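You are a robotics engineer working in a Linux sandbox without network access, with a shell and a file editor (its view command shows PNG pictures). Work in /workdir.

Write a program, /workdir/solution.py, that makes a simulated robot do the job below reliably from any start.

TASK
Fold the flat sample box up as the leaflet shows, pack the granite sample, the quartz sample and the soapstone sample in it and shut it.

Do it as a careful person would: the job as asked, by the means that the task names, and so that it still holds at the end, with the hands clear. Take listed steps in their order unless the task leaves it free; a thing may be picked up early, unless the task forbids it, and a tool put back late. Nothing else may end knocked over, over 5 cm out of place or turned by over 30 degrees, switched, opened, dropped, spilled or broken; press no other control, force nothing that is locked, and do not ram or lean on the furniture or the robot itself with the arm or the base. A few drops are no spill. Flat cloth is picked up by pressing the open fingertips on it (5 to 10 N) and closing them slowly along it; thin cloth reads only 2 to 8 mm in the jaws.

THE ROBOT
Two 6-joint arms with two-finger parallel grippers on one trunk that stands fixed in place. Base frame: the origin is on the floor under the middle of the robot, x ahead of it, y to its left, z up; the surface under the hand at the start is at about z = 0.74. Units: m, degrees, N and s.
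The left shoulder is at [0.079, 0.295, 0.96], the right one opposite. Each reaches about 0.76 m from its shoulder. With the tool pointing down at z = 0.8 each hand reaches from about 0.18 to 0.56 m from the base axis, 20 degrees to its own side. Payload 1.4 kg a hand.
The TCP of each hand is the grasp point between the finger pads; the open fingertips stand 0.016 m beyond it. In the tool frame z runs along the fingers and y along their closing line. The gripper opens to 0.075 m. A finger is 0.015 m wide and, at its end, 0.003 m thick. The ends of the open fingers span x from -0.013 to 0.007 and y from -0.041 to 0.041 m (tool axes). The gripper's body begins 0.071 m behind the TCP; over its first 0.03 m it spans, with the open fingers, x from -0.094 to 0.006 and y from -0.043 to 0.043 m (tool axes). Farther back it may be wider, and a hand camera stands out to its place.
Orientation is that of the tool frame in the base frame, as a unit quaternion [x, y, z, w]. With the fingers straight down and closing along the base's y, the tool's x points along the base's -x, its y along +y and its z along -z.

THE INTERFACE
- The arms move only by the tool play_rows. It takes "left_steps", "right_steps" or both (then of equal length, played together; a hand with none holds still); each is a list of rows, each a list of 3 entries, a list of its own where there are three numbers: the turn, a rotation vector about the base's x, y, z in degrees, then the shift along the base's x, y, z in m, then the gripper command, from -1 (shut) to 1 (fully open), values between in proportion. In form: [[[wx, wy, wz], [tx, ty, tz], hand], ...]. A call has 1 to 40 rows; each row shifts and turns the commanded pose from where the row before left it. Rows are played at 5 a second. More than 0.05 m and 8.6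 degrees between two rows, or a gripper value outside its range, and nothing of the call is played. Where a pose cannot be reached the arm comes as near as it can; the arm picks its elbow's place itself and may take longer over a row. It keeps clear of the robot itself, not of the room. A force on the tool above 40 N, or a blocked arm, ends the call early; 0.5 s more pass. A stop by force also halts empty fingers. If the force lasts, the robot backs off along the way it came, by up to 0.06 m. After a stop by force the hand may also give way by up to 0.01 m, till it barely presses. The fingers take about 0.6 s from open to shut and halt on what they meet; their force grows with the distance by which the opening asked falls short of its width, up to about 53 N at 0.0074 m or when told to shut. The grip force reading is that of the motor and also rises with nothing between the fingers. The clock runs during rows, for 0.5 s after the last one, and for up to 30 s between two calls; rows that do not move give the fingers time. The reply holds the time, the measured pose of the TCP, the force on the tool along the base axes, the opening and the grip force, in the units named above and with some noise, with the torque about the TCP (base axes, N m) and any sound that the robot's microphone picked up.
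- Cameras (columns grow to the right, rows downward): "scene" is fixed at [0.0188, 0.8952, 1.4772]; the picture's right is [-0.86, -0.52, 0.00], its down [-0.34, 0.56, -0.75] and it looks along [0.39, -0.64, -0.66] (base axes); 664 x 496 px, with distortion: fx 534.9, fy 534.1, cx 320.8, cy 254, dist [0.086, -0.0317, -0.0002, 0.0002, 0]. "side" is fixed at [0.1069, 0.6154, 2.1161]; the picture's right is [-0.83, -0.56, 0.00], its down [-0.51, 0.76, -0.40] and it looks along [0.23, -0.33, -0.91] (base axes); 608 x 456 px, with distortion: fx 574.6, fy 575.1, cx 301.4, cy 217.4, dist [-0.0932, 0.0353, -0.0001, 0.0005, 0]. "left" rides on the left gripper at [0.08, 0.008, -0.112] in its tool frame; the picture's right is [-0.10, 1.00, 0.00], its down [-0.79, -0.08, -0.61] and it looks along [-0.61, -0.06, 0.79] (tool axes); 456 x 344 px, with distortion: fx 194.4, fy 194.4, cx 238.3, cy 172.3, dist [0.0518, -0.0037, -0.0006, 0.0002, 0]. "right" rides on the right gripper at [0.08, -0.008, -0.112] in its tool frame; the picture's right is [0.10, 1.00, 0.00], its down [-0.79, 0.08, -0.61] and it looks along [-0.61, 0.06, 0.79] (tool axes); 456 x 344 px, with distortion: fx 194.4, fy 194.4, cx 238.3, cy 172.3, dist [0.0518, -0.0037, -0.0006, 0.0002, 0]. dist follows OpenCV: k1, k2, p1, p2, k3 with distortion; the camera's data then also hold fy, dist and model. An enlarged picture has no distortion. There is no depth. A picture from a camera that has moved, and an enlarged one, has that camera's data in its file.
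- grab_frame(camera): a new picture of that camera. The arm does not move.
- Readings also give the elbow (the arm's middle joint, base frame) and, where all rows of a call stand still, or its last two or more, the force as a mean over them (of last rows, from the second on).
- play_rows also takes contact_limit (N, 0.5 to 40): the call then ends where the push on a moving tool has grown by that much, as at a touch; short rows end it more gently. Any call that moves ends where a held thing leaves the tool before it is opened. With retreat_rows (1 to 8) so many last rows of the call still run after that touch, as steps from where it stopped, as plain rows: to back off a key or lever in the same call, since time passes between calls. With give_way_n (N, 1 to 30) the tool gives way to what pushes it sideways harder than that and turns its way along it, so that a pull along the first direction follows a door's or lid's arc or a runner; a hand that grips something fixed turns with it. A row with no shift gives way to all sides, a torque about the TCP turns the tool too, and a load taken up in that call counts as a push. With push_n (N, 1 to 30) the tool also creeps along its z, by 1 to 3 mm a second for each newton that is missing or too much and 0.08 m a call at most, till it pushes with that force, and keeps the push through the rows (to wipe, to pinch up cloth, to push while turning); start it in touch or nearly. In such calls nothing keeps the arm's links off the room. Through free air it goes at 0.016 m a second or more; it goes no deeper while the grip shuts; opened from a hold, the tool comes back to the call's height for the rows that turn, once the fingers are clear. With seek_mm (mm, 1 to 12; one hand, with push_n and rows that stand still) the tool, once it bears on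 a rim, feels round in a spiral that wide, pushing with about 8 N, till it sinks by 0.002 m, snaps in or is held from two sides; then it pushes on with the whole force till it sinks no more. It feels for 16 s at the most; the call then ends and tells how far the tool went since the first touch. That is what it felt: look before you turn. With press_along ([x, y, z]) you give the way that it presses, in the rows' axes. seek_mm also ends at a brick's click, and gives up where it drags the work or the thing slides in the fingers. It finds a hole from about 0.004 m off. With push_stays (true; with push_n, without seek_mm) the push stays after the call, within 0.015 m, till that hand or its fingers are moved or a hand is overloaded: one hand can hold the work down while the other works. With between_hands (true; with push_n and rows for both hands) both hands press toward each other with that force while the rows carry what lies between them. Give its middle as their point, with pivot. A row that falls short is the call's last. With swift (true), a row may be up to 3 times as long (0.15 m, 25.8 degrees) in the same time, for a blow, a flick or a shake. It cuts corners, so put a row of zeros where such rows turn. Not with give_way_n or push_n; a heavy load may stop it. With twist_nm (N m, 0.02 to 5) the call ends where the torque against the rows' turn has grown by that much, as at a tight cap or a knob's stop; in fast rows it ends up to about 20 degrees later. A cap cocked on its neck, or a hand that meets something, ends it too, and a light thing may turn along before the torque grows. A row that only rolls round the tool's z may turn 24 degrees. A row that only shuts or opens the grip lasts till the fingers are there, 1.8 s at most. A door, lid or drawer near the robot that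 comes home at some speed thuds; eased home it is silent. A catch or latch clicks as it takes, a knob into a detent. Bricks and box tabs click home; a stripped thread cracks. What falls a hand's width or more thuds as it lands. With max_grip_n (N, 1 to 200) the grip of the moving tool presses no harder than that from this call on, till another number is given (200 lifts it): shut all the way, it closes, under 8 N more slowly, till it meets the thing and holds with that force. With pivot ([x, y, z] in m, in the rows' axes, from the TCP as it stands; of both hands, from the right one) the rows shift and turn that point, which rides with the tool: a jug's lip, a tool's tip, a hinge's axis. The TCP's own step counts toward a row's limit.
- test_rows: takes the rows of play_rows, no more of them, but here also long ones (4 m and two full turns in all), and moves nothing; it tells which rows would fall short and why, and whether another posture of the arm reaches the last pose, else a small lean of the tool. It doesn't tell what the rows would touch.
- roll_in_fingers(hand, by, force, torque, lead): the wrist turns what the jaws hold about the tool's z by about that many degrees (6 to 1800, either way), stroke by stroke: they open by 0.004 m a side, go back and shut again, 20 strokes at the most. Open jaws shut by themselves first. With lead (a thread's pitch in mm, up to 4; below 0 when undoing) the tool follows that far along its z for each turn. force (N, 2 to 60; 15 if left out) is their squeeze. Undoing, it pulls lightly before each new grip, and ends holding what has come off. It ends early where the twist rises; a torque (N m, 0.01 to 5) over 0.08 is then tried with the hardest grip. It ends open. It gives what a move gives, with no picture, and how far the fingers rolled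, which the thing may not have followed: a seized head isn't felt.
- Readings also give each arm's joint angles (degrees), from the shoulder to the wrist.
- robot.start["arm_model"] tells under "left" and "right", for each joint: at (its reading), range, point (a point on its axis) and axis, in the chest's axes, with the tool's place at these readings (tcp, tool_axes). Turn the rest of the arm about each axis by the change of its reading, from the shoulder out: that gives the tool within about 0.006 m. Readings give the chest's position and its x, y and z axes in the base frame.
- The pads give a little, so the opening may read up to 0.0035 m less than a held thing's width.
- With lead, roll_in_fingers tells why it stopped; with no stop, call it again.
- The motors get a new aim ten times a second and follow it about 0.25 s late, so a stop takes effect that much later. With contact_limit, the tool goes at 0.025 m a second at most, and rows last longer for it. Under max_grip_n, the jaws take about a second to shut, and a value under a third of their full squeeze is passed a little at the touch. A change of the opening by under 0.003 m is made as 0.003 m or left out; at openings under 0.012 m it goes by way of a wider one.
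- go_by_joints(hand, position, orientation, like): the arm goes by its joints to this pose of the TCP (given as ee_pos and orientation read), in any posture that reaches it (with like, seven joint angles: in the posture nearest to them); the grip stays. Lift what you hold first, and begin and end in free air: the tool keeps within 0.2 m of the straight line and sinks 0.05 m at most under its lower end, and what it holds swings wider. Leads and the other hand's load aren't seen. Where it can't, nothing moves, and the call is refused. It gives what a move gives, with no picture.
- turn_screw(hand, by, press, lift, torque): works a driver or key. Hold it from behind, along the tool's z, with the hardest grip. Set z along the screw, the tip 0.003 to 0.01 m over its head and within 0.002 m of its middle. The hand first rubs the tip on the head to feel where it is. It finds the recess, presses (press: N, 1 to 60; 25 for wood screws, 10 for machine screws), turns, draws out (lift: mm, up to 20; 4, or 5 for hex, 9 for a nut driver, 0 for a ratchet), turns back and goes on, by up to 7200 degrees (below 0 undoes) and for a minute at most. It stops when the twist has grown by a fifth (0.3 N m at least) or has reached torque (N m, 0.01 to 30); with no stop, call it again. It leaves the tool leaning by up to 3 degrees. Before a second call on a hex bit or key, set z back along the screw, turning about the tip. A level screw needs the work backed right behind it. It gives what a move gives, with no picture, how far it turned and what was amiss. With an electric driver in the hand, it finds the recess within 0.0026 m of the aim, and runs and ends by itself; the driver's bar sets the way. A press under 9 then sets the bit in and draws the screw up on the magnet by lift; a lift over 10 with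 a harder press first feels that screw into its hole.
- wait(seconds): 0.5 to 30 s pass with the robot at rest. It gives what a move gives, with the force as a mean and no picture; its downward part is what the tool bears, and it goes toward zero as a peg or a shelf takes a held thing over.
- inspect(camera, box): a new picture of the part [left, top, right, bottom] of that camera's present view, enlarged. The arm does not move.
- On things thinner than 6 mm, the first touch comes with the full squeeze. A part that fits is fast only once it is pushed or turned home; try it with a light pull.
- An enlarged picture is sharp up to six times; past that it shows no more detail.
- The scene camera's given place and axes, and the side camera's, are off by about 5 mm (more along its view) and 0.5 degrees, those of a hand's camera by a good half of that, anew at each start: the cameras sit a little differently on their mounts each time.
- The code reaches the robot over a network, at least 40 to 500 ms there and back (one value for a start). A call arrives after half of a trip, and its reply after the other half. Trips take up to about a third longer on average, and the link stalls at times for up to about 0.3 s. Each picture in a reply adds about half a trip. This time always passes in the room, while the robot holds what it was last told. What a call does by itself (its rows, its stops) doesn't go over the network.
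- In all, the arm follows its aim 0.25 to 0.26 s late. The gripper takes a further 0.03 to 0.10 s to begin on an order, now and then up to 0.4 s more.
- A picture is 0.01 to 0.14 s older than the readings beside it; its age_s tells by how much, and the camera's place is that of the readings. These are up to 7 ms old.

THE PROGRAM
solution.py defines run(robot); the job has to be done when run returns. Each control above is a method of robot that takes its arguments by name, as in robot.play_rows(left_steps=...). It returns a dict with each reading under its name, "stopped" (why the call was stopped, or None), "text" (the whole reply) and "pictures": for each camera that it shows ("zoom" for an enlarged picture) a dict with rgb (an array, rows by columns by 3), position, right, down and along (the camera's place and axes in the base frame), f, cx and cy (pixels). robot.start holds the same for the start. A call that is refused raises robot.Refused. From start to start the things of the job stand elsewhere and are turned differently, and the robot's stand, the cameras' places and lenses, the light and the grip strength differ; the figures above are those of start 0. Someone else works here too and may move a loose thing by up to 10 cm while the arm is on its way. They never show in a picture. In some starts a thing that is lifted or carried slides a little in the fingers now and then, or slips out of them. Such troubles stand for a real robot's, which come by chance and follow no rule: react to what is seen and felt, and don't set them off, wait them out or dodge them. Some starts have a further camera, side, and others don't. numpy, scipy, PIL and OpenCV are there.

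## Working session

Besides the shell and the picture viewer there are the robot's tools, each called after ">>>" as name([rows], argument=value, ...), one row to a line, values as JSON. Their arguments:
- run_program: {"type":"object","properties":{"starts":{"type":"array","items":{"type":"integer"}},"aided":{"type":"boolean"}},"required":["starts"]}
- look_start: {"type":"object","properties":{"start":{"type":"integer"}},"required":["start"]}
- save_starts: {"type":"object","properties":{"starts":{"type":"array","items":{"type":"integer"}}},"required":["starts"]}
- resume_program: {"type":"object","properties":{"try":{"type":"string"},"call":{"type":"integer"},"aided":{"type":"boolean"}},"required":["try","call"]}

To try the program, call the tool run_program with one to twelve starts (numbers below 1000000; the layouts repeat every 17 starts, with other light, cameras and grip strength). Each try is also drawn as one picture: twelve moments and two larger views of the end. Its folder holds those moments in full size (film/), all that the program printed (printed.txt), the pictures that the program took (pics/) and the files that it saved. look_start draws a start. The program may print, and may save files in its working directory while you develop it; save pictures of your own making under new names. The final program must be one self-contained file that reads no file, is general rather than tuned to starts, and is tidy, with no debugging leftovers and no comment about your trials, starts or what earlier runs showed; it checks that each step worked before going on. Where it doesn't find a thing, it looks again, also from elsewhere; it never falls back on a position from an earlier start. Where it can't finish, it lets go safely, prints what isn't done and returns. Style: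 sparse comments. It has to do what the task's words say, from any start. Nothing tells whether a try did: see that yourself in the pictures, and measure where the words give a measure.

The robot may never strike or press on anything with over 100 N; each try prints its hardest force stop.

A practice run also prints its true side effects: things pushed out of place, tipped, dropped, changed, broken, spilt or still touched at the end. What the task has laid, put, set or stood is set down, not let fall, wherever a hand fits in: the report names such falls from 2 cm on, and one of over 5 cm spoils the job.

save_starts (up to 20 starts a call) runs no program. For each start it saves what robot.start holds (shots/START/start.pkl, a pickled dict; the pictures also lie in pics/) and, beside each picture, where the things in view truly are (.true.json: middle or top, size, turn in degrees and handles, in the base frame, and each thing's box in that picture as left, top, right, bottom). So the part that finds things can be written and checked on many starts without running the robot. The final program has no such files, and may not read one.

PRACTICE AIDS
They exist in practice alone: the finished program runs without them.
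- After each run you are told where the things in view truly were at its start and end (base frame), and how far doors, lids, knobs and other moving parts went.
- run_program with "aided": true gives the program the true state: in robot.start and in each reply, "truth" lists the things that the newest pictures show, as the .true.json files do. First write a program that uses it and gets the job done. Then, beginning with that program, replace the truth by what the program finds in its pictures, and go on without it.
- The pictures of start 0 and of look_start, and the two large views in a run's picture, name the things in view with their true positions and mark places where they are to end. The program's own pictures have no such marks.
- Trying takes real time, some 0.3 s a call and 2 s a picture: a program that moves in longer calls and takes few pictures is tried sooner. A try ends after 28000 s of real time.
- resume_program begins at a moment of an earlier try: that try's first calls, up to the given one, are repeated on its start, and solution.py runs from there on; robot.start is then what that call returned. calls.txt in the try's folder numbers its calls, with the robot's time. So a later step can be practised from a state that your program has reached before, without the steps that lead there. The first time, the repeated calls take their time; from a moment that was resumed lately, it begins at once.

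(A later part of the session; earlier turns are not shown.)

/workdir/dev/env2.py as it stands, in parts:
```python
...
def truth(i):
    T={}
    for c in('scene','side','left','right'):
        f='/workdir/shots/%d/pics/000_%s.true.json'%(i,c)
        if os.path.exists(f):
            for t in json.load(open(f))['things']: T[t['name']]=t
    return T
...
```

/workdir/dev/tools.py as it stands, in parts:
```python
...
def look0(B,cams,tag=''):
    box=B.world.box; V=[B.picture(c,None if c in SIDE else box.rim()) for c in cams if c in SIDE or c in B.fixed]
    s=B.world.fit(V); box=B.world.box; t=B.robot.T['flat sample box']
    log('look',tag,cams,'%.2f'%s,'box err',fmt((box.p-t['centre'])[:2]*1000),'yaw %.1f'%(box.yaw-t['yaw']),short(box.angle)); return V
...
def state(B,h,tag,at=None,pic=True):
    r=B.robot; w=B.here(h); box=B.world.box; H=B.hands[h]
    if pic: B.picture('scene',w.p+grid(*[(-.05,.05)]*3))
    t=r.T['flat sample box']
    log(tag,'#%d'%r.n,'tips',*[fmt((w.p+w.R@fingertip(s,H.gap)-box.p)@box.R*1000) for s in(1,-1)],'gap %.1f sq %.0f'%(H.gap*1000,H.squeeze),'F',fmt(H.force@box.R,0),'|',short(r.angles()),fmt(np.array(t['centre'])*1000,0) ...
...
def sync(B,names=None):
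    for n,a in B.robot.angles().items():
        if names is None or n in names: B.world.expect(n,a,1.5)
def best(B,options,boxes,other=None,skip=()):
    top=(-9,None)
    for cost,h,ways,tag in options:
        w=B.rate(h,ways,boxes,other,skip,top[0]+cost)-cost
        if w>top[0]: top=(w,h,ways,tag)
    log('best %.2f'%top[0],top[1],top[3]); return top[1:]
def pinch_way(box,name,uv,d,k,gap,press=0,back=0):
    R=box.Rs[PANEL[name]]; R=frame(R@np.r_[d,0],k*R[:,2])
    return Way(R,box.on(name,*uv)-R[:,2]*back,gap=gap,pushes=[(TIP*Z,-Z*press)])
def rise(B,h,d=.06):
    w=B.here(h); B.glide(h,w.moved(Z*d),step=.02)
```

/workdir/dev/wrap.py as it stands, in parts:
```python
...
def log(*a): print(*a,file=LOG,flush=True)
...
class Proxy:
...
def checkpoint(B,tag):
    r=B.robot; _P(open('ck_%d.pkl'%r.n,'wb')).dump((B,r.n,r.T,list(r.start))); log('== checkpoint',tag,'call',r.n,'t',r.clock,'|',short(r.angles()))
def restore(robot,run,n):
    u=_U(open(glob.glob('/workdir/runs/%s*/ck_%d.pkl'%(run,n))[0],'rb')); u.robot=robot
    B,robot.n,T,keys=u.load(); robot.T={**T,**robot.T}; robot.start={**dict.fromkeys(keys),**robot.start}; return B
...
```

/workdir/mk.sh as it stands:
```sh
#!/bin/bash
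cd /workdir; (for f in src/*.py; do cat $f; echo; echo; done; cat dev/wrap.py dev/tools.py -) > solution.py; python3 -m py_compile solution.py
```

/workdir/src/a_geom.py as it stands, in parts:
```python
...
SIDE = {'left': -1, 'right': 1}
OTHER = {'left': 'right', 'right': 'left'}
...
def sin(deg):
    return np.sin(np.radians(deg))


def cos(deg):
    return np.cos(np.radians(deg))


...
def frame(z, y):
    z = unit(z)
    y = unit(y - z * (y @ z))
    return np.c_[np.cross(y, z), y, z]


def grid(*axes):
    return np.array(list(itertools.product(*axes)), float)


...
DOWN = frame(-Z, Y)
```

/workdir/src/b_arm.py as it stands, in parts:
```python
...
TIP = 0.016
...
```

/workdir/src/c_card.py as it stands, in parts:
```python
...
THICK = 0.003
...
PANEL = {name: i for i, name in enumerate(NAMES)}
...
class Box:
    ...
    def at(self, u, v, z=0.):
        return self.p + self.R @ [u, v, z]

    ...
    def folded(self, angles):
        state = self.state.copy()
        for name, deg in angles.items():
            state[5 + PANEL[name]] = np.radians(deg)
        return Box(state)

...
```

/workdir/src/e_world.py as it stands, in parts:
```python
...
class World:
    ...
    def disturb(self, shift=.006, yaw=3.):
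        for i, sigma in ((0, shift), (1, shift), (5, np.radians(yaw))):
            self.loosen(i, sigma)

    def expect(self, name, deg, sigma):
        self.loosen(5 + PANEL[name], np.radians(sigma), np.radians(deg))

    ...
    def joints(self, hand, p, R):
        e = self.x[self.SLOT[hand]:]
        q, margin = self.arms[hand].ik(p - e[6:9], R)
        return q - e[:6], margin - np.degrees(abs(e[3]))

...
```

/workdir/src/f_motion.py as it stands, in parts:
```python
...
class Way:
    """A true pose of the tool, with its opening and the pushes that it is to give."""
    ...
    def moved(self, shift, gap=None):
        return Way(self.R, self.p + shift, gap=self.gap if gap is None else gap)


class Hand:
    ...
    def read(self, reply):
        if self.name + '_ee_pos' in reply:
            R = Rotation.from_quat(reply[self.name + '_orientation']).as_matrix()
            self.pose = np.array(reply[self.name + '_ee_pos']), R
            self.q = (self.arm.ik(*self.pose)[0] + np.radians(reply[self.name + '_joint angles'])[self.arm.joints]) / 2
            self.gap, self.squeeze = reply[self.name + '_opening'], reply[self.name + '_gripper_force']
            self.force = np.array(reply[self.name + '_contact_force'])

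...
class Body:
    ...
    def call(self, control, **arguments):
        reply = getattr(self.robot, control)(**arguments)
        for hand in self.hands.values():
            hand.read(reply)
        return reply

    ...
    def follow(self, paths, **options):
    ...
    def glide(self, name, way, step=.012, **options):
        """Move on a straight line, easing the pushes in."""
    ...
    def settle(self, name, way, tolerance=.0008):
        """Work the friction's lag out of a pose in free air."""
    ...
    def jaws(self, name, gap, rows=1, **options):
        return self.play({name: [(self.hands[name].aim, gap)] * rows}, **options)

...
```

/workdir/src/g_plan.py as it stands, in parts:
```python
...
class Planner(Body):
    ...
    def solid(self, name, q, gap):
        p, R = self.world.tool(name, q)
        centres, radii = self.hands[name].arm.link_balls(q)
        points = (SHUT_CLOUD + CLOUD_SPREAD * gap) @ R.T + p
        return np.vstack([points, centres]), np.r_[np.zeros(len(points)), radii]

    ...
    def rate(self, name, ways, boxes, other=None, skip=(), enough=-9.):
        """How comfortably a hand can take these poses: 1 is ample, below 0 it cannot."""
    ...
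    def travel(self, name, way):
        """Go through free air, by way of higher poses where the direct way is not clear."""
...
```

```bash
cd /workdir; cat src/f_motion.py src/g_plan.py dev/wrap.py dev/tools.py
```

```text
# ---------------------------------------------------------------- motion

OPEN = 0.075


def fingertip(side, gap, x=0.):
    """Inner corner of a fingertip in the tool frame."""
    return np.array([x, side * gap / 2, TIP])


class Way:
    """A true pose of the tool, with its opening and the pushes that it is to give."""

    def __init__(self, R, point, at=(0, 0, 0), gap=None, pushes=()):
        self.R, self.p, self.gap, self.pushes = R, point - R @ at, gap, pushes

    def moved(self, shift, gap=None):
        return Way(self.R, self.p + shift, gap=self.gap if gap is None else gap)


class Hand:
    """Turns true poses into commands for a soft arm, and its readings into joint angles."""

    def __init__(self, start, name):
        self.name, self.arm = name, Arm(start, name)
        self.lead, self.load, self.asked = np.zeros(6), np.zeros(6), OPEN
        self.read(start)
        self.halt()
        camera = View(start['pictures'][name])
        p, R = self.pose
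        self.mount = R.T @ (camera.p - p), R.T @ camera.R

    def read(self, reply):
        if self.name + '_ee_pos' in reply:
            R = Rotation.from_quat(reply[self.name + '_orientation']).as_matrix()
            self.pose = np.array(reply[self.name + '_ee_pos']), R
            self.q = (self.arm.ik(*self.pose)[0] + np.radians(reply[self.name + '_joint angles'])[self.arm.joints]) / 2
            self.gap, self.squeeze = reply[self.name + '_opening'], reply[self.name + '_gripper_force']
            self.force = np.array(reply[self.name + '_contact_force'])

    def halt(self):
        self.aim, self.goal, self.load = self.q.copy(), self.q.copy(), np.zeros(6)
        self.trim = np.zeros(6)

    @property
    def posture(self):
        return self.q + self.arm.sag(self.q) - PLAY * self.lead - GEAR * self.load

    def command(self, q, pushes=()):
        self.load = self.arm.torque(q, pushes)
        goal = q - self.arm.sag(q) + GEAR * self.load
        self.lead = np.clip(self.lead + (goal - self.goal) / np.radians(.15), -1, 1)
        self.goal = goal
        return goal + self.load / SERVO + (.9 * FRICTION + PLAY) * self.lead + self.trim

    def step(self, q):
        (p0, R0), (p1, R1) = self.arm.fk(self.aim), self.arm.fk(q)
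        self.aim = q
        return np.degrees(rlog(R1 @ R0.T)), p1 - p0


class Body:
    """The robot's two hands and its cameras."""

    def __init__(self, robot):
        self.robot = robot
        self.hands = {name: Hand(robot.start, name) for name in SIDE}
        self.fixed = {name: View(picture) for name, picture in robot.start['pictures'].items() if name not in SIDE}
        self.world = World({n: h.arm for n, h in self.hands.items()}, {n: h.posture for n, h in self.hands.items()})

    def call(self, control, **arguments):
        reply = getattr(self.robot, control)(**arguments)
        for hand in self.hands.values():
            hand.read(reply)
        return reply

    def here(self, name):
        hand = self.hands[name]
        p, R = self.world.tool(name, hand.posture)
        return Way(R, p, gap=hand.asked)

    def play(self, aims, pace=.02, turn=6., **options):
        """Play joint aims and openings, as many for each hand; tells whether all were played."""
        rows = {name: [] for name in aims}
        for row in zip(*aims.values()):
            moves = [self.hands[name].step(q) for name, (q, _) in zip(aims, row)]
            n = int(max(max(norm(w) / turn, norm(d) / pace) for w, d in moves)) + 1
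            for name, (_, gap), (w, d) in zip(aims, row, moves):
                hand = self.hands[name]
                gaps = np.linspace(hand.asked, hand.asked if gap is None else np.clip(gap, 0, OPEN), n + 1)[1:]
                rows[name] += [[(w / n).tolist(), (d / n).tolist(), float(2 * g / OPEN - 1)] for g in gaps]
                hand.asked = gaps[-1]
        total = len(next(iter(rows.values())))
        for part in np.array_split(np.arange(total), (total + 39) // 40):
            reply = self.call('play_rows', **{name + '_steps': rows[name][part[0]:part[-1] + 1] for name in rows}, **options)
            if reply['stopped'] or any('out of reach' in key for key in reply):
                for name in rows:
                    self.hands[name].halt()
                return False
        return True

    def follow(self, paths, **options):
        aims = {}
        for name, ways in paths.items():
            aims[name] = []
            for way in ways:
                q, margin = self.world.joints(name, way.p, way.R)
                if margin < -3:
                    raise Trouble('the %s hand cannot reach its work' % name)
                aims[name].append((q, way))
        return self.play({name: [(self.hands[name].command(q, way.pushes), way.gap) for q, way in aims[name]]
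                          for name in aims}, **options)

    def glide(self, name, way, step=.012, **options):
        """Move on a straight line, easing the pushes in."""
        here = self.here(name)
        w = rlog(way.R @ here.R.T)
        n = int(max(norm(way.p - here.p) / step, norm(w) / .1)) + 1
        ways = [Way(rexp(w * t) @ here.R, here.p + (way.p - here.p) * t, gap=way.gap, pushes=way.pushes)
                for t in np.linspace(0, 1, n + 1)[1:]]
        return self.follow({name: ways}, **options)

    def settle(self, name, way, tolerance=.0008):
        """Work the friction's lag out of a pose in free air."""
        hand = self.hands[name]
        self.glide(name, way)
        for _ in range(3):
            here = self.here(name)
            if norm(here.p - way.p) + .05 * norm(rlog(here.R @ way.R.T)) < tolerance:
                break
            miss = self.world.joints(name, way.p, way.R)[0] - hand.posture
            off = abs(miss) > np.radians(.07)
            stuck = off & (miss * hand.lead > 0)
            hand.trim += np.clip(miss, -.02, .02) * np.where(stuck, 1, .5 * off)
            hand.lead = np.where(off, np.sign(miss), hand.lead)
            self.follow({name: [way]})

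    def jaws(self, name, gap, rows=1, **options):
        return self.play({name: [(self.hands[name].aim, gap)] * rows}, **options)

    def view(self, name, picture):
        view = View(picture)
        view.name = name
        view.mount = self.hands[name].mount if name in SIDE else (self.fixed[name].p, self.fixed[name].R)
        view.postures = {n: (h.posture, h.gap) for n, h in self.hands.items()}
        return self.world.aim(view)

    def picture(self, name, around=None):
        """A picture of a camera, enlarged to the given points if there are any."""
        if around is None:
            return self.view(name, self.call('grab_frame', camera=name)['pictures'][name])
        camera = self.fixed[name]
        uv = camera.project(around)
        low, high = np.clip(uv.min(0) - 12, 0, camera.size - 60), np.clip(uv.max(0) + 12, 60, camera.size)
        reply = self.call('inspect', camera=name, box=[int(v) for v in np.r_[low, np.maximum(high, low + 60)]])
        return self.view(name, reply['pictures']['zoom'])
# ---------------------------------------------------------------- clearance and travel

class Planner(Body):
    """Keeps the arms off the table, the card, the other things and each other."""

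    def solid(self, name, q, gap):
        p, R = self.world.tool(name, q)
        centres, radii = self.hands[name].arm.link_balls(q)
        points = (SHUT_CLOUD + CLOUD_SPREAD * gap) @ R.T + p
        return np.vstack([points, centres]), np.r_[np.zeros(len(points)), radii]

    def standing(self, name):
        return self.solid(name, self.hands[name].posture, self.hands[name].gap)

    def clearance(self, solid, box, other=None, working=False, skip=()):
        """Least distance to anything; the fingers of a working hand may touch the card and the table."""
        P, r = solid
        n = len(SHUT_CLOUD)
        body = np.r_[SHUT_CLOUD[:, 2] < -.05 if working else np.ones(n, bool), np.ones(len(P) - n, bool)]
        card = box.distance(P[body], skip) - r[body]
        moving = np.r_[:n, n + 8:len(P)]
        mount = norm(np.maximum(P[moving][:, ::2] - [.14, .93], 0)) - r[moving]
        least = min(card.min(), (P[body, 2] - r[body]).min() - TABLE, mount.min(), (self.room.distance(P) - r).min(),
                    (cdist(P[:n], P[n:n + 6]) - r[n:n + 6]).min())
        if other is not None:
            least = min(least, (cdist(P, other[0]) - r[:, None] - other[1]).min() - .025)
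        return least

    def rate(self, name, ways, boxes, other=None, skip=(), enough=-9.):
        """How comfortably a hand can take these poses: 1 is ample, below 0 it cannot."""
        joints = [self.world.joints(name, way.p, way.R) for way in ways]
        worth = min(1., min(margin for _, margin in joints) / 12)
        for (q, _), way, box in zip(joints, ways, itertools.cycle(boxes)):
            if worth > enough:
                worth = min(worth, self.clearance(self.solid(name, q, way.gap), box, other, True, skip) / .015)
        return worth

    def travel(self, name, way):
        """Go through free air, by way of higher poses where the direct way is not clear."""
        hand, box, other = self.hands[name], self.world.box, self.standing(OTHER[name])
        gap = max(hand.gap, hand.asked if way.gap is None else way.gap)
        ends = [hand.posture, self.world.joints(name, way.p, way.R)[0]]

        def free(q):
            return self.clearance(self.solid(name, q, gap), box, other)

        def between(stops):
            return [a + (b - a) * t for a, b in zip(stops, stops[1:])
                    for t in np.linspace(0, 1, int(abs(b - a).max() / .08) + 2)[1:]]

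        def raised(q, by):
            return q - np.radians(by) * np.array([0, 1, .3, -1.3 if q[3] + np.radians(by) < 1.2 else 0, 0, 0])

        routes = [ends] + [[ends[0], raised(ends[0], a), raised(ends[1], b), ends[1]]
                           for a, b in ((6, 6), (12, 12), (4, 20), (20, 4), (20, 20), (30, 30), (42, 42))]
        for base in (ends[0][0], ends[1][0], (ends[0][0] + ends[1][0]) / 2):
            for roll in (ends[0][5], ends[1][5]):
                high = np.r_[base, np.radians([-10, 85, 55, 90]), roll]
                routes.append([ends[0], raised(ends[0], 15), high, raised(ends[1], 15), ends[1]])
        floor = [free(q) - .003 for q in ends]
        best = None
        for route in routes:
            qs = between(route)
            spare = min(free(q) - min(.025, *[f + .04 * abs(q - e).max() for f, e in zip(floor, ends)]) for q in qs)
            if best is None or spare > best[0]:
                best = spare, qs
            if spare > 0:
                break
        if best[0] < -.02:
            raise Trouble('the %s hand finds no free way' % name)
        if not self.play({name: [(hand.command(q), way.gap) for q in best[1]]}, pace=.04, turn=8):
            raise Trouble('the %s hand was stopped on its way' % name)


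# ================================================================ development harness
import pickle, glob, sys, io, traceback, time
np.set_printoptions(precision=4,suppress=True,linewidth=200)
LOG=open('log.txt','w')
def log(*a): print(*a,file=LOG,flush=True)
def fmt(v,n=1): return '['+' '.join('%.*f'%(n,x) for x in np.ravel(v))+']'
TRUE_NAME={'front':'front wall','top':'wall top','inner':'inner wall','back':'back wall','left':'left side','right':'right side','left wing':'left lid wing','right wing':'right lid wing'}
class Proxy:
    def __init__(s,robot):
        s.r=robot; s.start=robot.start; s.Refused=robot.Refused; s.n=0; s.T={}; s.fresh={}; s.clock=0; s.note(robot.start)
    def note(s,r):
        if 'truth' in r:
            s.fresh={t['name'].replace('flat sample box ',''):t for t in r['truth']}; s.T.update(s.fresh)
        s.clock=r.get('clock',getattr(s,'clock',0))
    def __getattr__(s,name):
        if name.startswith('_'): raise AttributeError(name)
        def f(**k):
            s.n+=1; r=getattr(s.r,name)(**k); s.note(r)
            odd={a:b for a,b in r.items() if a not in s.start and a not in('truth','pictures') and not any(w in a for w in('allow a turn','taken','times;','mean force','mean_force'))}
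            if r.get('stopped') or odd: log('   #%d'%s.n,name,'STOP' if r.get('stopped') else '',str(r.get('stopped') or '')[:160],str(odd)[:260])
            return r
        return f
    def angles(s): return {n:s.T[TRUE_NAME.get(n,n)]['now'] for n in NAMES[1:] if 'now' in s.T.get(TRUE_NAME.get(n,n),{})}
def short(d): return ' '.join('%s=%.0f'%(''.join(w[0] for w in n.split()) if ' ' in n else n,a) for n,a in d.items() if abs(a)>.9)
class _P(pickle.Pickler):
    def persistent_id(s,o):
        if isinstance(o,Proxy): return 'robot'
        if isinstance(o,type) and globals().get(o.__name__) is o and o.__name__ not in('Rotation','cKDTree'): return o.__name__
    def reducer_override(s,o):
        c=type(o)
        if not isinstance(o,(type,Proxy)) and globals().get(c.__name__) is c and hasattr(o,'__dict__') and c.__name__ not in('Rotation','cKDTree'):
            import copyreg; return copyreg._reconstructor,(c,object,None),o.__dict__
        return NotImplemented
class _U(pickle.Unpickler):
    def persistent_load(s,i): return s.robot if i=='robot' else globals()[i]
def checkpoint(B,tag):
    r=B.robot; _P(open('ck_%d.pkl'%r.n,'wb')).dump((B,r.n,r.T,list(r.start))); log('== checkpoint',tag,'call',r.n,'t',r.clock,'|',short(r.angles()))
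def restore(robot,run,n):
    u=_U(open(glob.glob('/workdir/runs/%s*/ck_%d.pkl'%(run,n))[0],'rb')); u.robot=robot
    B,robot.n,T,keys=u.load(); robot.T={**T,**robot.T}; robot.start={**dict.fromkeys(keys),**robot.start}; return B
def dump(o,name): _P(open(name,'wb')).dump(o)
def travel0(B,h,way,gap=None):
    H=B.hands[h]; q1=B.world.joints(h,way.p,way.R)[0]; q0=H.posture
    B.play({h:[(H.command(q0+(q1-q0)*t),way.gap) for t in np.linspace(0,1,int(abs(q1-q0).max()/.08)+2)[1:]]},pace=.045,turn=8)
def look0(B,cams,tag=''):
    box=B.world.box; V=[B.picture(c,None if c in SIDE else box.rim()) for c in cams if c in SIDE or c in B.fixed]
    s=B.world.fit(V); box=B.world.box; t=B.robot.T['flat sample box']
    log('look',tag,cams,'%.2f'%s,'box err',fmt((box.p-t['centre'])[:2]*1000),'yaw %.1f'%(box.yaw-t['yaw']),short(box.angle)); return V
def boot(robot):
    B=Body(robot); W=B.world; t=robot.T['flat sample box']; W.put(t['centre'],t['yaw'],.002,1)
    for h in SIDE: W.fit_mount(B.view(h,robot.start['pictures'][h]),B.hands[h].gap)
    travel0(B,'right',Way(DOWN,np.array([.28,-.3,.98]))); box=W.box
    for u,v,a,tl in((0,-.02,0,0),(-.05,.1,50,20),(.03,.08,-50,-20),(0,.1,170,10)):
        R=rot(X,tl)@rot(Z,a)@DOWN; p=box.at(u,v,.13)
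        if W.joints('left',p,R)[1]<3: continue
        travel0(B,'left',Way(R,p)); look0(B,['left']+(['scene','side'] if a==50 else []))
    return B
def state(B,h,tag,at=None,pic=True):
    r=B.robot; w=B.here(h); box=B.world.box; H=B.hands[h]
    if pic: B.picture('scene',w.p+grid(*[(-.05,.05)]*3))
    t=r.T['flat sample box']
    log(tag,'#%d'%r.n,'tips',*[fmt((w.p+w.R@fingertip(s,H.gap)-box.p)@box.R*1000) for s in(1,-1)],'gap %.1f sq %.0f'%(H.gap*1000,H.squeeze),'F',fmt(H.force@box.R,0),'|',short(r.angles()),fmt(np.array(t['centre'])*1000,0),t['yaw'],t['tilt'])
class Room0:
    def __init__(s,T):
        b=T['stone sample board']; s.c=np.array(b['centre']); s.R=rot(Z,b['yaw'])
    def distance(s,P):
        return norm(np.maximum(abs((P-s.c)@s.R)-[.12,.0625,.028],0))
def sync(B,names=None):
    for n,a in B.robot.angles().items():
        if names is None or n in names: B.world.expect(n,a,1.5)
def best(B,options,boxes,other=None,skip=()):
    top=(-9,None)
    for cost,h,ways,tag in options:
        w=B.rate(h,ways,boxes,other,skip,top[0]+cost)-cost
        if w>top[0]: top=(w,h,ways,tag)
    log('best %.2f'%top[0],top[1],top[3]); return top[1:]
def pinch_way(box,name,uv,d,k,gap,press=0,back=0):
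    R=box.Rs[PANEL[name]]; R=frame(R@np.r_[d,0],k*R[:,2])
    return Way(R,box.on(name,*uv)-R[:,2]*back,gap=gap,pushes=[(TIP*Z,-Z*press)])
def rise(B,h,d=.06):
    w=B.here(h); B.glide(h,w.moved(Z*d),step=.02)
```

```bash
cd /workdir; cat /tmp/curl.py; echo ------; sed -n '/^def rise/,$p' runs/027_start5/solution.py | tail -n +3; cat runs/027_start5/log.txt; ls runs/027_start5
```

```text
DEPTH={'left':.0428,'right':.0428,'left wing':.034,'right wing':.034,'flap':.034}
def curl(B,h,name,along=0,skew=0,k=None,target=163,stages=((36,13),),hold=1):
    W=B.world; H=B.hands[h]; robot=B.robot; L=DEPTH[name]; a=OPEN-.004-L
    def crease():
        piv,ax,out=W.box.hinge(name); return piv+ax*along,ax,out
    piv,ax,out=crease()
    def way(tau,gap,up=0,N=0,T=0*Z,ask=None,seat=0,P=0):
        R=rot(ax,tau)@rot(out,skew)@frame(-Z,k*out); x=.007*np.sign(-R[2,0])*min(1,abs(skew)/3)
        inner,outer=fingertip(-k,gap,x),fingertip(k,gap,x)
        return Way(R,piv-out*a+Z*(.0015+up),at=inner+[0,-k*.003*np.clip(tau/5,0,1),0],gap=gap if ask is None else ask,pushes=[(inner,-Z*N-T),(outer,T-Z*seat-out*P)])
    def edge(th):
        e=np.array([a+L*cos(th)+.0015*sin(th),L*sin(th)-.0015*cos(th)-.0015]); return np.degrees(np.arctan2(e[1],e[0])),norm(e)
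    lift=lambda th,T=6: rot(ax,th)@Z*T
    if k is None:
        m={}
        for k in(1,-1): m[k]=min(W.joints(h,w.p,w.R)[1] for w in(way(t,.06) for t in(0,25,46)))
        k=max(m,key=m.get); log(name,'margins',m)
    B.glide(h,B.here(h).moved(Z*max(0,.86-B.here(h).p[2])),pace=.04)
    travel0(B,h,way(-2.3,OPEN,.08)); W.disturb(); look0(B,[h]); piv,ax,out=crease()
    B.glide(h,way(-2.3,OPEN,.015)); look0(B,[h]); piv,ax,out=crease()
    B.settle(h,way(-2.3,OPEN,.004))
    B.follow({h:[way(-2.3,OPEN,0,3,seat=3),way(-2.3,OPEN,0,16,seat=8)]},pace=.01)
    rest=0; top=0
    for goal,squeeze in stages:
        for attempt in range(3):
            g0=edge(rest)[0]+2.3
            B.jaws(h,0,max_grip_n=squeeze+(0,-3,2)[attempt]); seen=[(H.gap,H.squeeze)]; th=rest
            while th<goal:
                ths=th+np.arange(1,7); ways=[way(edge(t)[0]-g0,edge(t)[1]*cos(g0),0,25,lift(t,6*min(1,(t-rest)/4)),0,P=8*min(1,(t-rest)/6)) for t in ths]
                B.follow({h:ways},pace=.01); seen.append((H.gap,H.squeeze))
                if H.gap<seen[0][0]-(edge(rest)[1]-edge(ths[-1])[1])-.007: break
                th=ths[-1]
            top=max(top,th)
            state(B,h,'top'); B.follow({h:[way(edge(th)[0]-g0,OPEN,0,18)]},max_grip_n=200)
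            B.follow({h:[way(t,OPEN,0,12) for t in np.linspace(edge(th)[0]-g0,-2.3,4)[1:]]+[way(-2.3,OPEN,0,16,seat=6)]})
            state(B,h,'%s stage %d got %d %s'%(name,goal,th,' '.join('%.1f/%.0f'%(g*1000,s) for g,s in seen)))
            rest=robot.angles()[name]
            if top>=goal-7: break
    checkpoint(B,'pried '+name)
    g0=edge(rest)[0]+2.3; ways=[]
    for t in np.arange(rest,100,3):
        tau=min(edge(t)[0]-g0,46); gap=edge(t)[1]*cos(edge(t)[0]-tau)
        ways.append(way(tau,gap,0,25,lift(t,6*min(1,(t-rest)/20)),gap-.002,P=8*min(1,(t-rest)/15)))
    B.follow({h:ways[:12]},pace=.01); state(B,h,'mid'); B.follow({h:ways[12:]},pace=.01); state(B,h,'up')
    last=(a*sin(180-target))/sin(46+180-target)
    B.follow({h:[way(46,g,0,25,lift(100),P=7) for g in np.arange(gap,last,-.003).tolist()+[last]]},pace=.01); state(B,h,'shut %.1f'%(last*1000))
    B.call('wait',seconds=hold)
    B.follow({h:[way(46,g,0,18,lift(100,3),P=2) for g in(.02,.03,.04,.05)]+[way(t,.06,0,n) for t,n in ((35,12),(25,6),(12,2),(5,0))]})
    B.glide(h,B.here(h).moved(Z*.06)); state(B,h,'end')
    W.disturb(); W.expect(name,85,8); look0(B,[h,'scene']); checkpoint(B,name)
------
def run(robot):
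    robot=Proxy(robot); B=restore(robot,'026',75); B.__class__=Planner; W=B.world; h='left'; B.room=Room0(robot.T); sync(B)
    name='right'; s=1
    def ways(box,sk,k,angles,gap,press=0): return [pinch_way(box.folded({name:a}),name,(s*.134,0),(-s*cos(sk),sin(sk)),k,gap,press) for a in angles]
    box=W.box; A=(60,100,148)
    _,_,(sk,k)=best(B,[(abs(sk)/100,h,ways(box,sk,k,A,.003),(sk,k)) for sk in(0,15,-15,30,-30) for k in(1,-1)],[box.folded({name:a}) for a in A])
    w=ways(box,sk,k,[60],.045)[0]; B.travel(h,w.moved(-w.R[:,2]*.04)); W.disturb(); look0(B,[h]); box=W.box
    w=ways(box,sk,k,[55],.045)[0]; B.settle(h,w); state(B,h,'at')
    B.jaws(h,0,max_grip_n=35); state(B,h,'pinched')
    B.follow({h:ways(box,sk,k,range(60,149,4),0,2)},pace=.012); state(B,h,'over'); B.call('wait',seconds=8)
    B.follow({h:ways(box,sk,k,range(140,84,-6),0,1)}); state(B,h,'back'); sync(B)
    w0=ways(box,sk,k,[86],0)[0]; goal=np.array([.40,.27,.74]); P=[]
    for t in np.linspace(0,1,25)[1:]:
        Q=rot(Z,(-12-box.yaw)*t); c=box.p+(goal-box.p)*t+np.array([-.03,-.02,0])*sin(180*t)
        P.append(Way(Q@w0.R,c+Q@(w0.p-box.p),gap=0))
    log('drag margin',min(W.joints(h,w.p,w.R)[1] for w in P))
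    B.follow({h:P}); state(B,h,'dragged'); B.jaws(h,.03,max_grip_n=200); rise(B,h); W.put(goal,-12); look0(B,[h,'scene']); state(B,h,'done'); checkpoint(B,'S')
best 0.71 left (15, 1)
look  ['left'] 0.56 box err [-0.1 -3.4] yaw 0.1 left=81 lfe=-8 lbe=-9 right=43
at #82 tips [86.7 4.9 30.5] [123.5 5.4 4.2] gap 45.2 sq 0 F [-0 -0 -0] | left=81 lfe=-8 lbe=-8 right=43 [429 227 741] -85.0 0
pinched #84 tips [102.5 4.2 18.7] [104.4 4.2 17.3] gap 2.3 sq 33 F [4 3 2] | left=81 lfe=-8 lbe=-8 right=53 [428 229 741] -85.0 0
over #86 tips [70.6 6.9 15.6] [72.3 6.8 18.3] gap 3.2 sq 33 F [0 -2 5] | left=81 lfe=-8 lbe=-8 right=143 rfe=-11 rbe=-12 [429 232 742] -83.0 0
back #89 tips [91.6 5.3 23.4] [93.8 5.3 23.2] gap 2.3 sq 32 F [-4 -4 3] | left=81 lfe=-8 lbe=-8 right=85 rfe=-8 rbe=-9 [428 229 741] -84.0 0
drag margin 22.403167567357833
dragged #91 tips [-25.9 72.8 23.7] [-25.2 75.0 23.5] gap 2.3 sq 32 F [-0 -3 1] | back=2 left=81 lfe=-8 lbe=-8 right=85 rfe=-8 rbe=-9 [405 267 744] -11.0 2
look  ['left', 'scene'] 0.71 box err [0.2 -0.7] yaw -0.4 left=81 lfe=-8 lbe=-8 lw=-1 right=84 rfe=-8 rbe=-9
done #96 tips [81.5 9.8 80.8] [111.6 9.7 77.2] gap 30.3 sq 0 F [-1 -0 -2] | left=81 lfe=-8 lbe=-8 right=85 rfe=-8 rbe=-9 [405 267 742] -11.0 0
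== checkpoint S call 96 t 158.9 | left=81 lfe=-8 lbe=-8 right=85 rfe=-8 rbe=-9
calls.txt
ck_96.pkl
film
film.png
log.txt
pics
printed.txt
solution.py
```

```bash
cd /workdir; ls runs shots pics start0 start0/pics; cat dev/env2.py dev/sheet.py; python3 - <<'E'
import json
t=json.load(open('/workdir/shots/5/pics/000_scene.true.json')) if False else None
E
find shots/5 | head
```

```text
pics:

runs:
002_start1
003_start12
004_start12
005_start12
006_start12
007_start12
008_start12
009_start12
010_start12
011_start12
012_start12
013_start12
014_start12
015_start12
016_start12
017_start12
018_start12
019_start10
019_start12
019_start5
020_start5
021_start5
022_start5
023_start5
024_start5
025_start5
026_start5
027_start5

shots:
0
1
10
11
12
13
14
15
16
2
3
4
5
6
7
8
9

start0:
pics

start0/pics:
000_left.json
000_left.png
000_right.json
000_right.png
000_scene.json
000_scene.png
000_side.json
000_side.png
import os,glob,pickle,json; os.chdir('/tmp')
exec(''.join(open(f).read() for f in sorted(glob.glob('/workdir/src/*.py'))))
np.set_printoptions(precision=4,suppress=True,linewidth=200)
def fmt(v,n=1): return '['+' '.join('%.*f'%(n,x) for x in np.ravel(v))+']'
def start(i): return pickle.load(open('/workdir/shots/%d/start.pkl'%i,'rb'))
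def truth(i):
    T={}
    for c in('scene','side','left','right'):
        f='/workdir/shots/%d/pics/000_%s.true.json'%(i,c)
        if os.path.exists(f):
            for t in json.load(open(f))['things']: T[t['name']]=t
    return T
def overlay(view,box,scale=2):
    im=cv2.resize(view.rgb,None,fx=scale,fy=scale,interpolation=cv2.INTER_CUBIC); E=Edges(view,box)
    m=cv2.resize(view.blind,None,fx=scale,fy=scale,interpolation=cv2.INTER_NEAREST)>0; im[m,2]=np.minimum(im[m,2].astype(int)+60,255)
    for uv,h,fr in zip(E.uv,E.half,E.free):
        a,b=[tuple((((uv+s*h*.6+.5)*scale-.5)*16).astype(int).tolist()) for s in(-1,1)]; cv2.line(im,a,b,(255,0,0) if fr else (0,255,0),1,cv2.LINE_AA,4)
    return im
def sheet(ims,n=3,w=530,name='/tmp/a.png'):
    h=w*3//4; ims=[cv2.resize(i,(w,h),interpolation=cv2.INTER_AREA) for i in ims]; ims+=[ims[0]*0]*(-len(ims)%n)
    cv2.imwrite(name,np.vstack([np.hstack(ims[i:i+n]) for i in range(0,len(ims),n)])[...,::-1])
import sys,glob
from PIL import Image,ImageDraw
run=sorted(glob.glob('/workdir/runs/*'))[-1] if sys.argv[1]=='last' else glob.glob('/workdir/runs/'+sys.argv[1]+'*')[0]
pat=sys.argv[2] if len(sys.argv)>2 else 'pics/*zoom*.png'
fs=sorted(glob.glob(run+'/'+pat))
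if len(sys.argv)>3: fs=eval('fs['+sys.argv[3]+']')
w=int(sys.argv[4]) if len(sys.argv)>4 else 500; h=w*3//4
n=min(len(fs),max(1,(1600 if w<600 else 1400)//w))
M=Image.new('RGB',(w*n,h*((len(fs)+n-1)//n)))
for i,f in enumerate(fs):
    im=Image.open(f).convert('RGB'); im.thumbnail((w,h)); ImageDraw.Draw(im).text((3,3),f.split('/')[-1],fill=(255,0,0)); M.paste(im,((i%n)*w,(i//n)*h))
M.save('/tmp/a.png'); print(run,len(fs))
shots/5
shots/5/start.pkl
shots/5/pics
shots/5/pics/000_scene.png
shots/5/pics/000_left.json
shots/5/pics/000_left.png
shots/5/pics/000_side.true.json
shots/5/pics/000_scene.json
shots/5/pics/000_scene.true.json
shots/5/pics/000_right.true.json
```

View /workdir/start0/pics/000_scene.png

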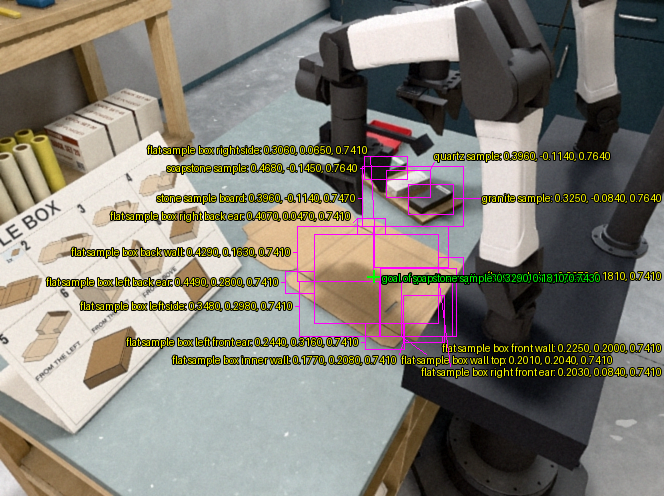

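View /workdir/runs/027_start5/film.png

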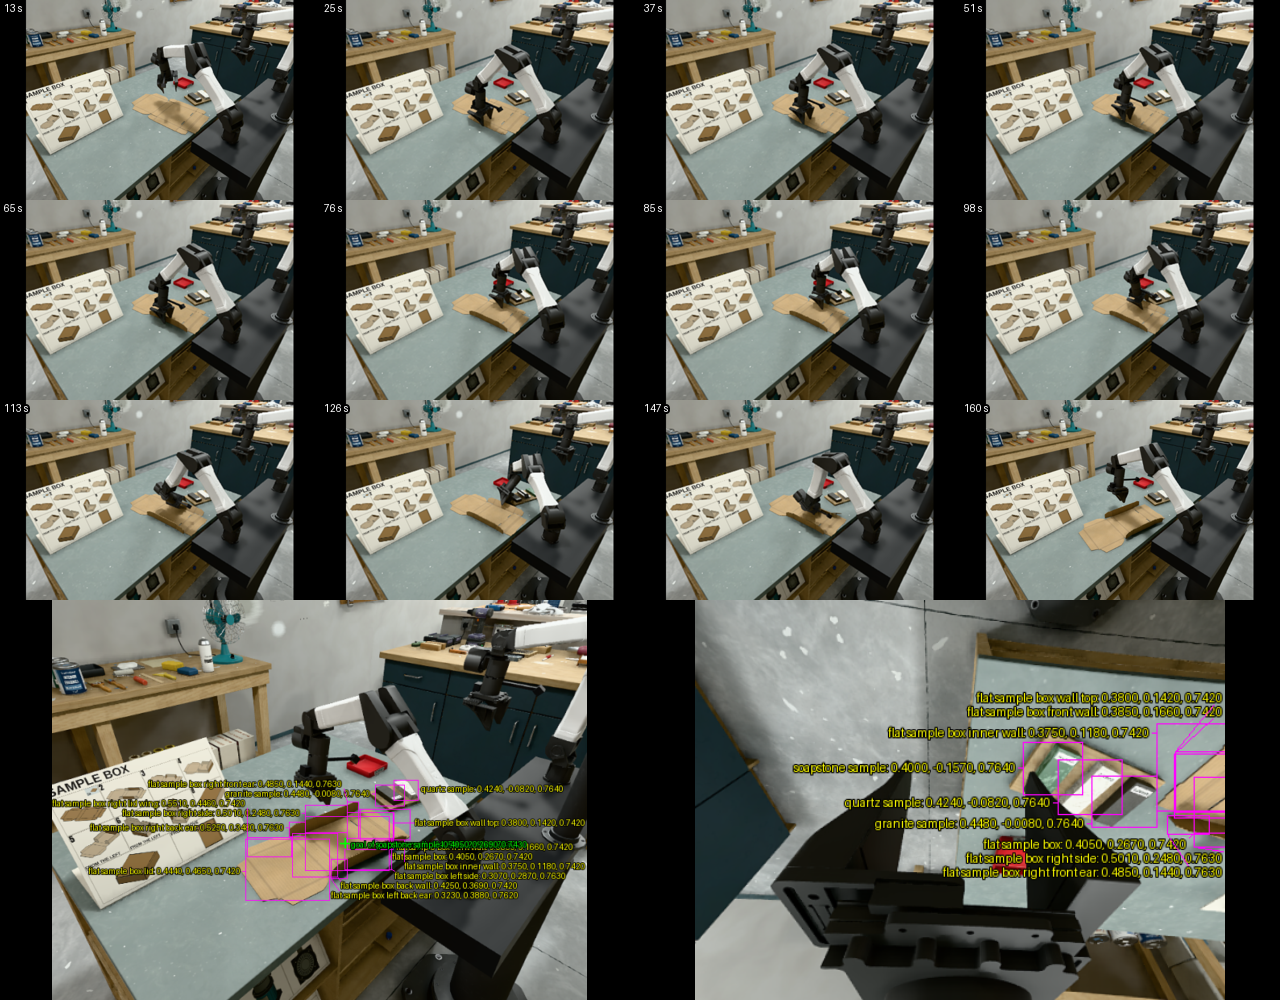

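```bash
cd /workdir; python3 - <<'E'
exec(open('dev/env2.py').read())
T=truth(5)
for n,t in T.items(): print(n, {k:v for k,v in t.items() if k not in('name','box')})
E
```

```text
flat sample box {'centre': [0.427, 0.203, 0.741], 'size': [0.193, 0.163, 0.003], 'yaw': -82.0, 'tilt': 0, 'foot_top_z': [0.74, 0.743]}
granite sample {'centre': [0.448, -0.008, 0.764], 'size': [0.042, 0.1, 0.02], 'yaw': -106.0, 'tilt': 0, 'foot_top_z': [0.754, 0.774]}
flat sample box inside {'top': [0.429, 0.203, 0.743], 'size': [0.166, 0.126], 'yaw': -82.0}
quartz sample {'centre': [0.424, -0.082, 0.764], 'size': [0.042, 0.1, 0.02], 'yaw': -111.0, 'tilt': 0, 'foot_top_z': [0.754, 0.774]}
soapstone sample {'centre': [0.4, -0.157, 0.764], 'size': [0.042, 0.1, 0.02], 'yaw': -107.0, 'tilt': 0, 'foot_top_z': [0.754, 0.774]}
stone sample board {'centre': [0.424, -0.082, 0.747], 'size': [0.24, 0.125, 0.014], 'yaw': -108.0, 'tilt': 0, 'foot_top_z': [0.74, 0.754]}
flat sample box wall top {'centre': [0.3, 0.186, 0.741], 'moves': 'turns', 'axis': [-0.14, 0.99, 0.0], 'pivot': [0.304, 0.186, 0.741], 'now': -0.0, 'shut_open': [90.0, 0.0]}
flat sample box inner wall {'centre': [0.276, 0.182, 0.741], 'handles': [[0.263, 0.181, 0.741]], 'moves': 'turns', 'axis': [-0.14, 0.99, 0.0], 'pivot': [0.297, 0.185, 0.741], 'now': 0.0, 'shut_open': [90.0, 0.0]}
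flat sample box front wall {'centre': [0.325, 0.189, 0.741], 'moves': 'turns', 'axis': [-0.14, 0.99, 0.0], 'pivot': [0.347, 0.192, 0.741], 'now': -0.0, 'shut_open': [90.0, 0.0]}
flat sample box right front ear {'centre': [0.339, 0.072, 0.741], 'handles': [[0.318, 0.073, 0.741]], 'moves': 'turns', 'axis': [-0.14, 0.99, 0.0], 'pivot': [0.366, 0.075, 0.741], 'now': -0.0, 'shut_open': [90.0, 0.0]}
flat sample box right side {'centre': [0.443, 0.086, 0.741], 'moves': 'turns', 'axis': [-0.99, -0.14, 0.0], 'pivot': [0.44, 0.107, 0.741], 'now': 0.0, 'shut_open': [90.0, 0.0]}
flat sample box left front ear {'centre': [0.307, 0.306, 0.741], 'handles': [[0.288, 0.294, 0.741]], 'moves': 'turns', 'axis': [-0.14, 0.99, 0.0], 'pivot': [0.334, 0.31, 0.741], 'now': -0.0, 'shut_open': [90.0, 0.0]}
flat sample box left side {'centre': [0.411, 0.32, 0.741], 'moves': 'turns', 'axis': [0.99, 0.14, 0.0], 'pivot': [0.414, 0.299, 0.741], 'now': 0.0, 'shut_open': [90.0, 0.0]}
flat sample box back wall {'centre': [0.53, 0.217, 0.741], 'moves': 'turns', 'axis': [0.14, -0.99, 0.0], 'pivot': [0.508, 0.214, 0.741], 'now': -0.0, 'shut_open': [90.0, 0.0]}
flat sample box right back ear {'centre': [0.545, 0.1, 0.741], 'handles': [[0.562, 0.107, 0.741]], 'moves': 'turns', 'axis': [0.14, -0.99, 0.0], 'pivot': [0.521, 0.096, 0.741], 'now': 0.0, 'shut_open': [90.0, 0.0]}
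flat sample box left back ear {'centre': [0.513, 0.334, 0.741], 'handles': [[0.532, 0.328, 0.741]], 'moves': 'turns', 'axis': [0.14, -0.99, 0.0], 'pivot': [0.489, 0.331, 0.741], 'now': 0.0, 'shut_open': [90.0, 0.0]}
```

```bash
cd /workdir; sed -i "s/^TRUE_NAME={/TRUE_NAME={'flap':'lid flap',/" dev/wrap.py
cat >> dev/tools.py <<'E'
def holds(box,spots,force,wide=True):
    out=[]
    for (u,v),lean,az,k in itertools.product(spots,(0,15,28) if wide else (15,30,45),range(0,360,30),(1,-1)):
        if lean==0 and k<0: continue
        d=box.R@[cos(az),sin(az),0]; z=d*sin(lean)-Z*cos(lean); across=np.cross(Z,d)
        R=frame(z,k*(across if wide else np.cross(z,across))); gap=.07 if wide else 0
        tip=np.array([.007*np.sign(-R[2,0])*(abs(R[2,0])>.05),.003*np.sign(-R[2,1])*(not wide),TIP])
        out.append((lean/300,Way(R,box.at(u,v,THICK),at=tip,gap=gap,pushes=[(tip,-Z*force)]),(u,v,lean,az,k)))
    return out
def swept(B,h,ways):
    S=[B.solid(h,B.world.joints(h,w.p,w.R)[0],w.gap) for w in ways]; P=np.vstack([s[0] for s in S]); r=np.concatenate([s[1] for s in S])
    _,i=np.unique(np.c_[np.round(P/.02),r],axis=0,return_index=True); return P[i],r[i]
def brace(B,h,options,other,boxes):
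    t0=time.time(); O=[]
    for cost,w,tag in options:
        m=B.world.joints(h,w.p,w.R)[1]
        if m>3: O.append((min(1,m/12)-cost,cost,w,tag))
    O.sort(key=lambda o:-o[0]); top=(-9,None,None)
    for bound,cost,w,tag in O:
        if bound<=top[0]: break
        c=np.array([[0,0,0],[-.045,0,-.08],[.05,0,-.115]])@w.R.T+w.p
        if ((cdist(c,other[0])-other[1]).min()-.04)/.015-cost<=top[0]: continue
        v=B.rate(h,[w]*len(boxes),boxes,other,(),top[0]+cost)-cost
        if v>top[0]: top=(v,w,tag)
    log('brace',h,'%.2f'%top[0],top[2],len(O),'%.1fs'%(time.time()-t0)); return top[1]
def press(B,h,w):
    B.travel(h,w.moved(Z*.05)); B.glide(h,w.moved(Z*.008)); B.follow({h:[w.moved(0*Z),w,w]},pace=.01)
E
./mk.sh <<'E'
def ear_ways(box,name,sk,k,angles,gap):
    s=SIDE[name.split()[0]]; e=-1 if 'front' in name else 1; W=[]
    for a in angles:
        b=box.folded({name:a}); w=pinch_way(b,name,(s*.135,e*.115),(-s*cos(sk),sin(sk)),k,gap)
        toward=w.R[:,0]@b.Rs[PANEL[name]][:,1]*e>0
        if toward: w=pinch_way(b,name,(s*.137,e*.120),(-s*cos(sk),sin(sk)),k,gap)
        W.append(w)
    return W
def ear(B,h,name,plan):
    W=B.world; sk,k=plan; box=W.box; a0=box.angle[name]
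    w=ear_ways(box,name,sk,k,[a0],.03)[0]; B.travel(h,w.moved(-w.R[:,2]*.05)); W.disturb(.003,1); look0(B,[h]); box=W.box
    w=ear_ways(box,name,sk,k,[a0],.03)[0]; B.settle(h,w,.002); B.jaws(h,0,max_grip_n=20); state(B,h,'pinched',pic=False)
    B.follow({h:ear_ways(box,name,sk,k,np.linspace(a0,160,24),0)},turn=8); state(B,h,'over'); B.call('wait',seconds=2)
    B.follow({h:ear_ways(box,name,sk,k,np.linspace(152,88,9),0)},turn=8); B.jaws(h,.025,max_grip_n=200); rise(B,h,.05); W.expect(name,85,6); state(B,h,'done '+name)
def run(robot):
    robot=Proxy(robot); B=restore(robot,'027',96); W=B.world; sync(B)
    for end in('front','back'):
        box=W.box; names=[s+' '+end+' ear' for s in SIDE]; A=(-8,50,105,160); plans={}
        h='right' if end=='frontX' else 'left'; o=OTHER[h]; S=[]
        for name in names:
            _,ways,plans[name]=best(B,[(abs(sk)/60,h,ear_ways(box,name,sk,k,A,.003),(sk,k)) for sk in(0,15,-15) for k in(1,-1)],[box.folded({name:a}) for a in A])
            S+=ways
        w=brace(B,o,holds(box,grid((-.04,0,.04),(-.16,-.11,-.05,0,.05)),10),swept(B,h,S),[box])
        w2=brace(B,o,holds(box,grid((-.04,0,.04),(-.16,-.11,-.05,0,.05)),10,False),swept(B,h,S),[box])
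        if end=='front':
            S=[]
            for name in names:
                _,ways,_=best(B,[(abs(sk)/60,'right',ear_ways(box,name,sk,k,A,.003),(sk,k)) for sk in(0,15,-15) for k in(1,-1)],[box.folded({name:a}) for a in A]); S+=ways
            brace(B,'left',holds(box,grid((-.04,0,.04),(0,.05,.1,.17,.23)),10),swept(B,'right',S),[box])
            continue
        B.travel(h,Way(DOWN,box.at(0,.15,.12))); press(B,o,w); state(B,o,'holding')
        for name in names: ear(B,h,name,plans[name])
        checkpoint(B,'ears')
E
```

```text
(no output)
```

>>> resume_program(try="027_start5", call=96, aided=true)

```text
start 5: the program ran to its end; ended at 228 s after 32 calls; force stops 0; side effects: sample box front is still touched; picture: runs/028_start5/film.png
truly, at the start (base frame, m): flat sample box middle [0.427, 0.203, 0.741], turned -82.0 degrees; granite sample middle [0.448, -0.008, 0.764], turned -106.0 degrees; flat sample box inside top [0.429, 0.203, 0.743], turned -82.0 degrees; quartz sample middle [0.424, -0.082, 0.764], turned -111.0 degrees; soapstone sample middle [0.4, -0.157, 0.764], turned -107.0 degrees; stone sample board middle [0.424, -0.082, 0.747], turned -108.0 degrees; flat sample box wall top middle [0.3, 0.186, 0.741], turned to -0.0 degrees (shut 90.0, open 0.0); flat sample box inner wall middle [0.276, 0.182, 0.741], turned to 0.0 degrees (shut 90.0, open 0.0); flat sample box front wall middle [0.325, 0.189, 0.741], turned to -0.0 degrees (shut 90.0, open 0.0); flat sample box right front ear middle [0.339, 0.072, 0.741], turned to -0.0 degrees (shut 90.0, open 0.0); flat sample box right side middle [0.443, 0.086, 0.741], turned to 0.0 degrees (shut 90.0, open 0.0); flat sample box left front ear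 middle [0.307, 0.306, 0.741], turned to -0.0 degrees (shut 90.0, open 0.0); flat sample box left side middle [0.411, 0.32, 0.741], turned to 0.0 degrees (shut 90.0, open 0.0); flat sample box back wall middle [0.53, 0.217, 0.741], turned to -0.0 degrees (shut 90.0, open 0.0); flat sample box right back ear middle [0.545, 0.1, 0.741], turned to 0.0 degrees (shut 90.0, open 0.0); flat sample box left back ear middle [0.513, 0.334, 0.741], turned to 0.0 degrees (shut 90.0, open 0.0)
truly, at the end (base frame, m): flat sample box middle [0.403, 0.27, 0.742], turned -10.0 degrees; granite sample middle [0.448, -0.008, 0.764], turned -106.0 degrees; flat sample box inside top [0.403, 0.271, 0.743], turned -10.0 degrees; quartz sample middle [0.424, -0.082, 0.764], turned -111.0 degrees; soapstone sample middle [0.4, -0.157, 0.764], turned -107.0 degrees; flat sample box inner wall middle [0.377, 0.119, 0.742], turned to 0.1 degrees (shut 90.0, open 0.0); flat sample box wall top middle [0.381, 0.143, 0.741], turned to 0.2 degrees (shut 90.0, open 0.0); flat sample box right back ear middle [0.491, 0.335, 0.766], turned to 86.8 degrees (shut 90.0, open 0.0); flat sample box front wall middle [0.385, 0.168, 0.741], turned to -0.0 degrees (shut 90.0, open 0.0); flat sample box left front ear middle [0.281, 0.184, 0.762], turned to -8.3 degrees (shut 90.0, open 0.0); flat sample box right side middle [0.501, 0.253, 0.763], turned to 81.5 degrees (shut 90.0, open 0.0); flat sample box back wall middle [0.42, 0.371, 0.742], turned to -0.1 degrees (shut 90.0, open 0.0); flat sample box left back ear middle [0.34, 0.361, 0.768], turned to 88.0 degrees (shut 90.0, open 0.0); flat sample box right front ear middle [0.487, 0.149, 0.762], turned to -8.5 degrees (shut 90.0, open 0.0);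 flat sample box lid middle [0.437, 0.468, 0.742], turned to 0.1 degrees (shut 90.0, open 0.0); flat sample box right lid wing middle [0.544, 0.452, 0.742], turned to 0.0 degrees (shut 90.0, open 0.0)
truly, parts that move: flat sample box wall top turns from 90 (shut) to 0 (open) degrees: -0 at the start, -0 to 0.2 on the way, 0.2 at the end; flat sample box inner wall turns from 90 (shut) to 0 (open) degrees: 0 at the start, 0 to 0.1 on the way, 0.1 at the end; flat sample box front wall turns from 90 (shut) to 0 (open) degrees: -0 at the start, -0 to 2.6 on the way, -0 at the end; flat sample box right front ear turns from 90 (shut) to 0 (open) degrees: -0 at the start, -21 to 0.1 on the way, -8.5 at the end; flat sample box right side turns from 90 (shut) to 0 (open) degrees: 0 at the start, 0 to 145.2 on the way, 81.5 at the end; flat sample box left front ear turns from 90 (shut) to 0 (open) degrees: -0 at the start, -8.3 to -0 on the way, -8.3 at the end; flat sample box left side turns from 90 (shut) to 0 (open) degrees: 0 at the start, 0 to 81.4 on the way, 77.6 at the end; flat sample box back wall turns from 90 (shut) to 0 (open) degrees: -0 at the start, -1 to 1.6 on the way, -0.1 at the end
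```

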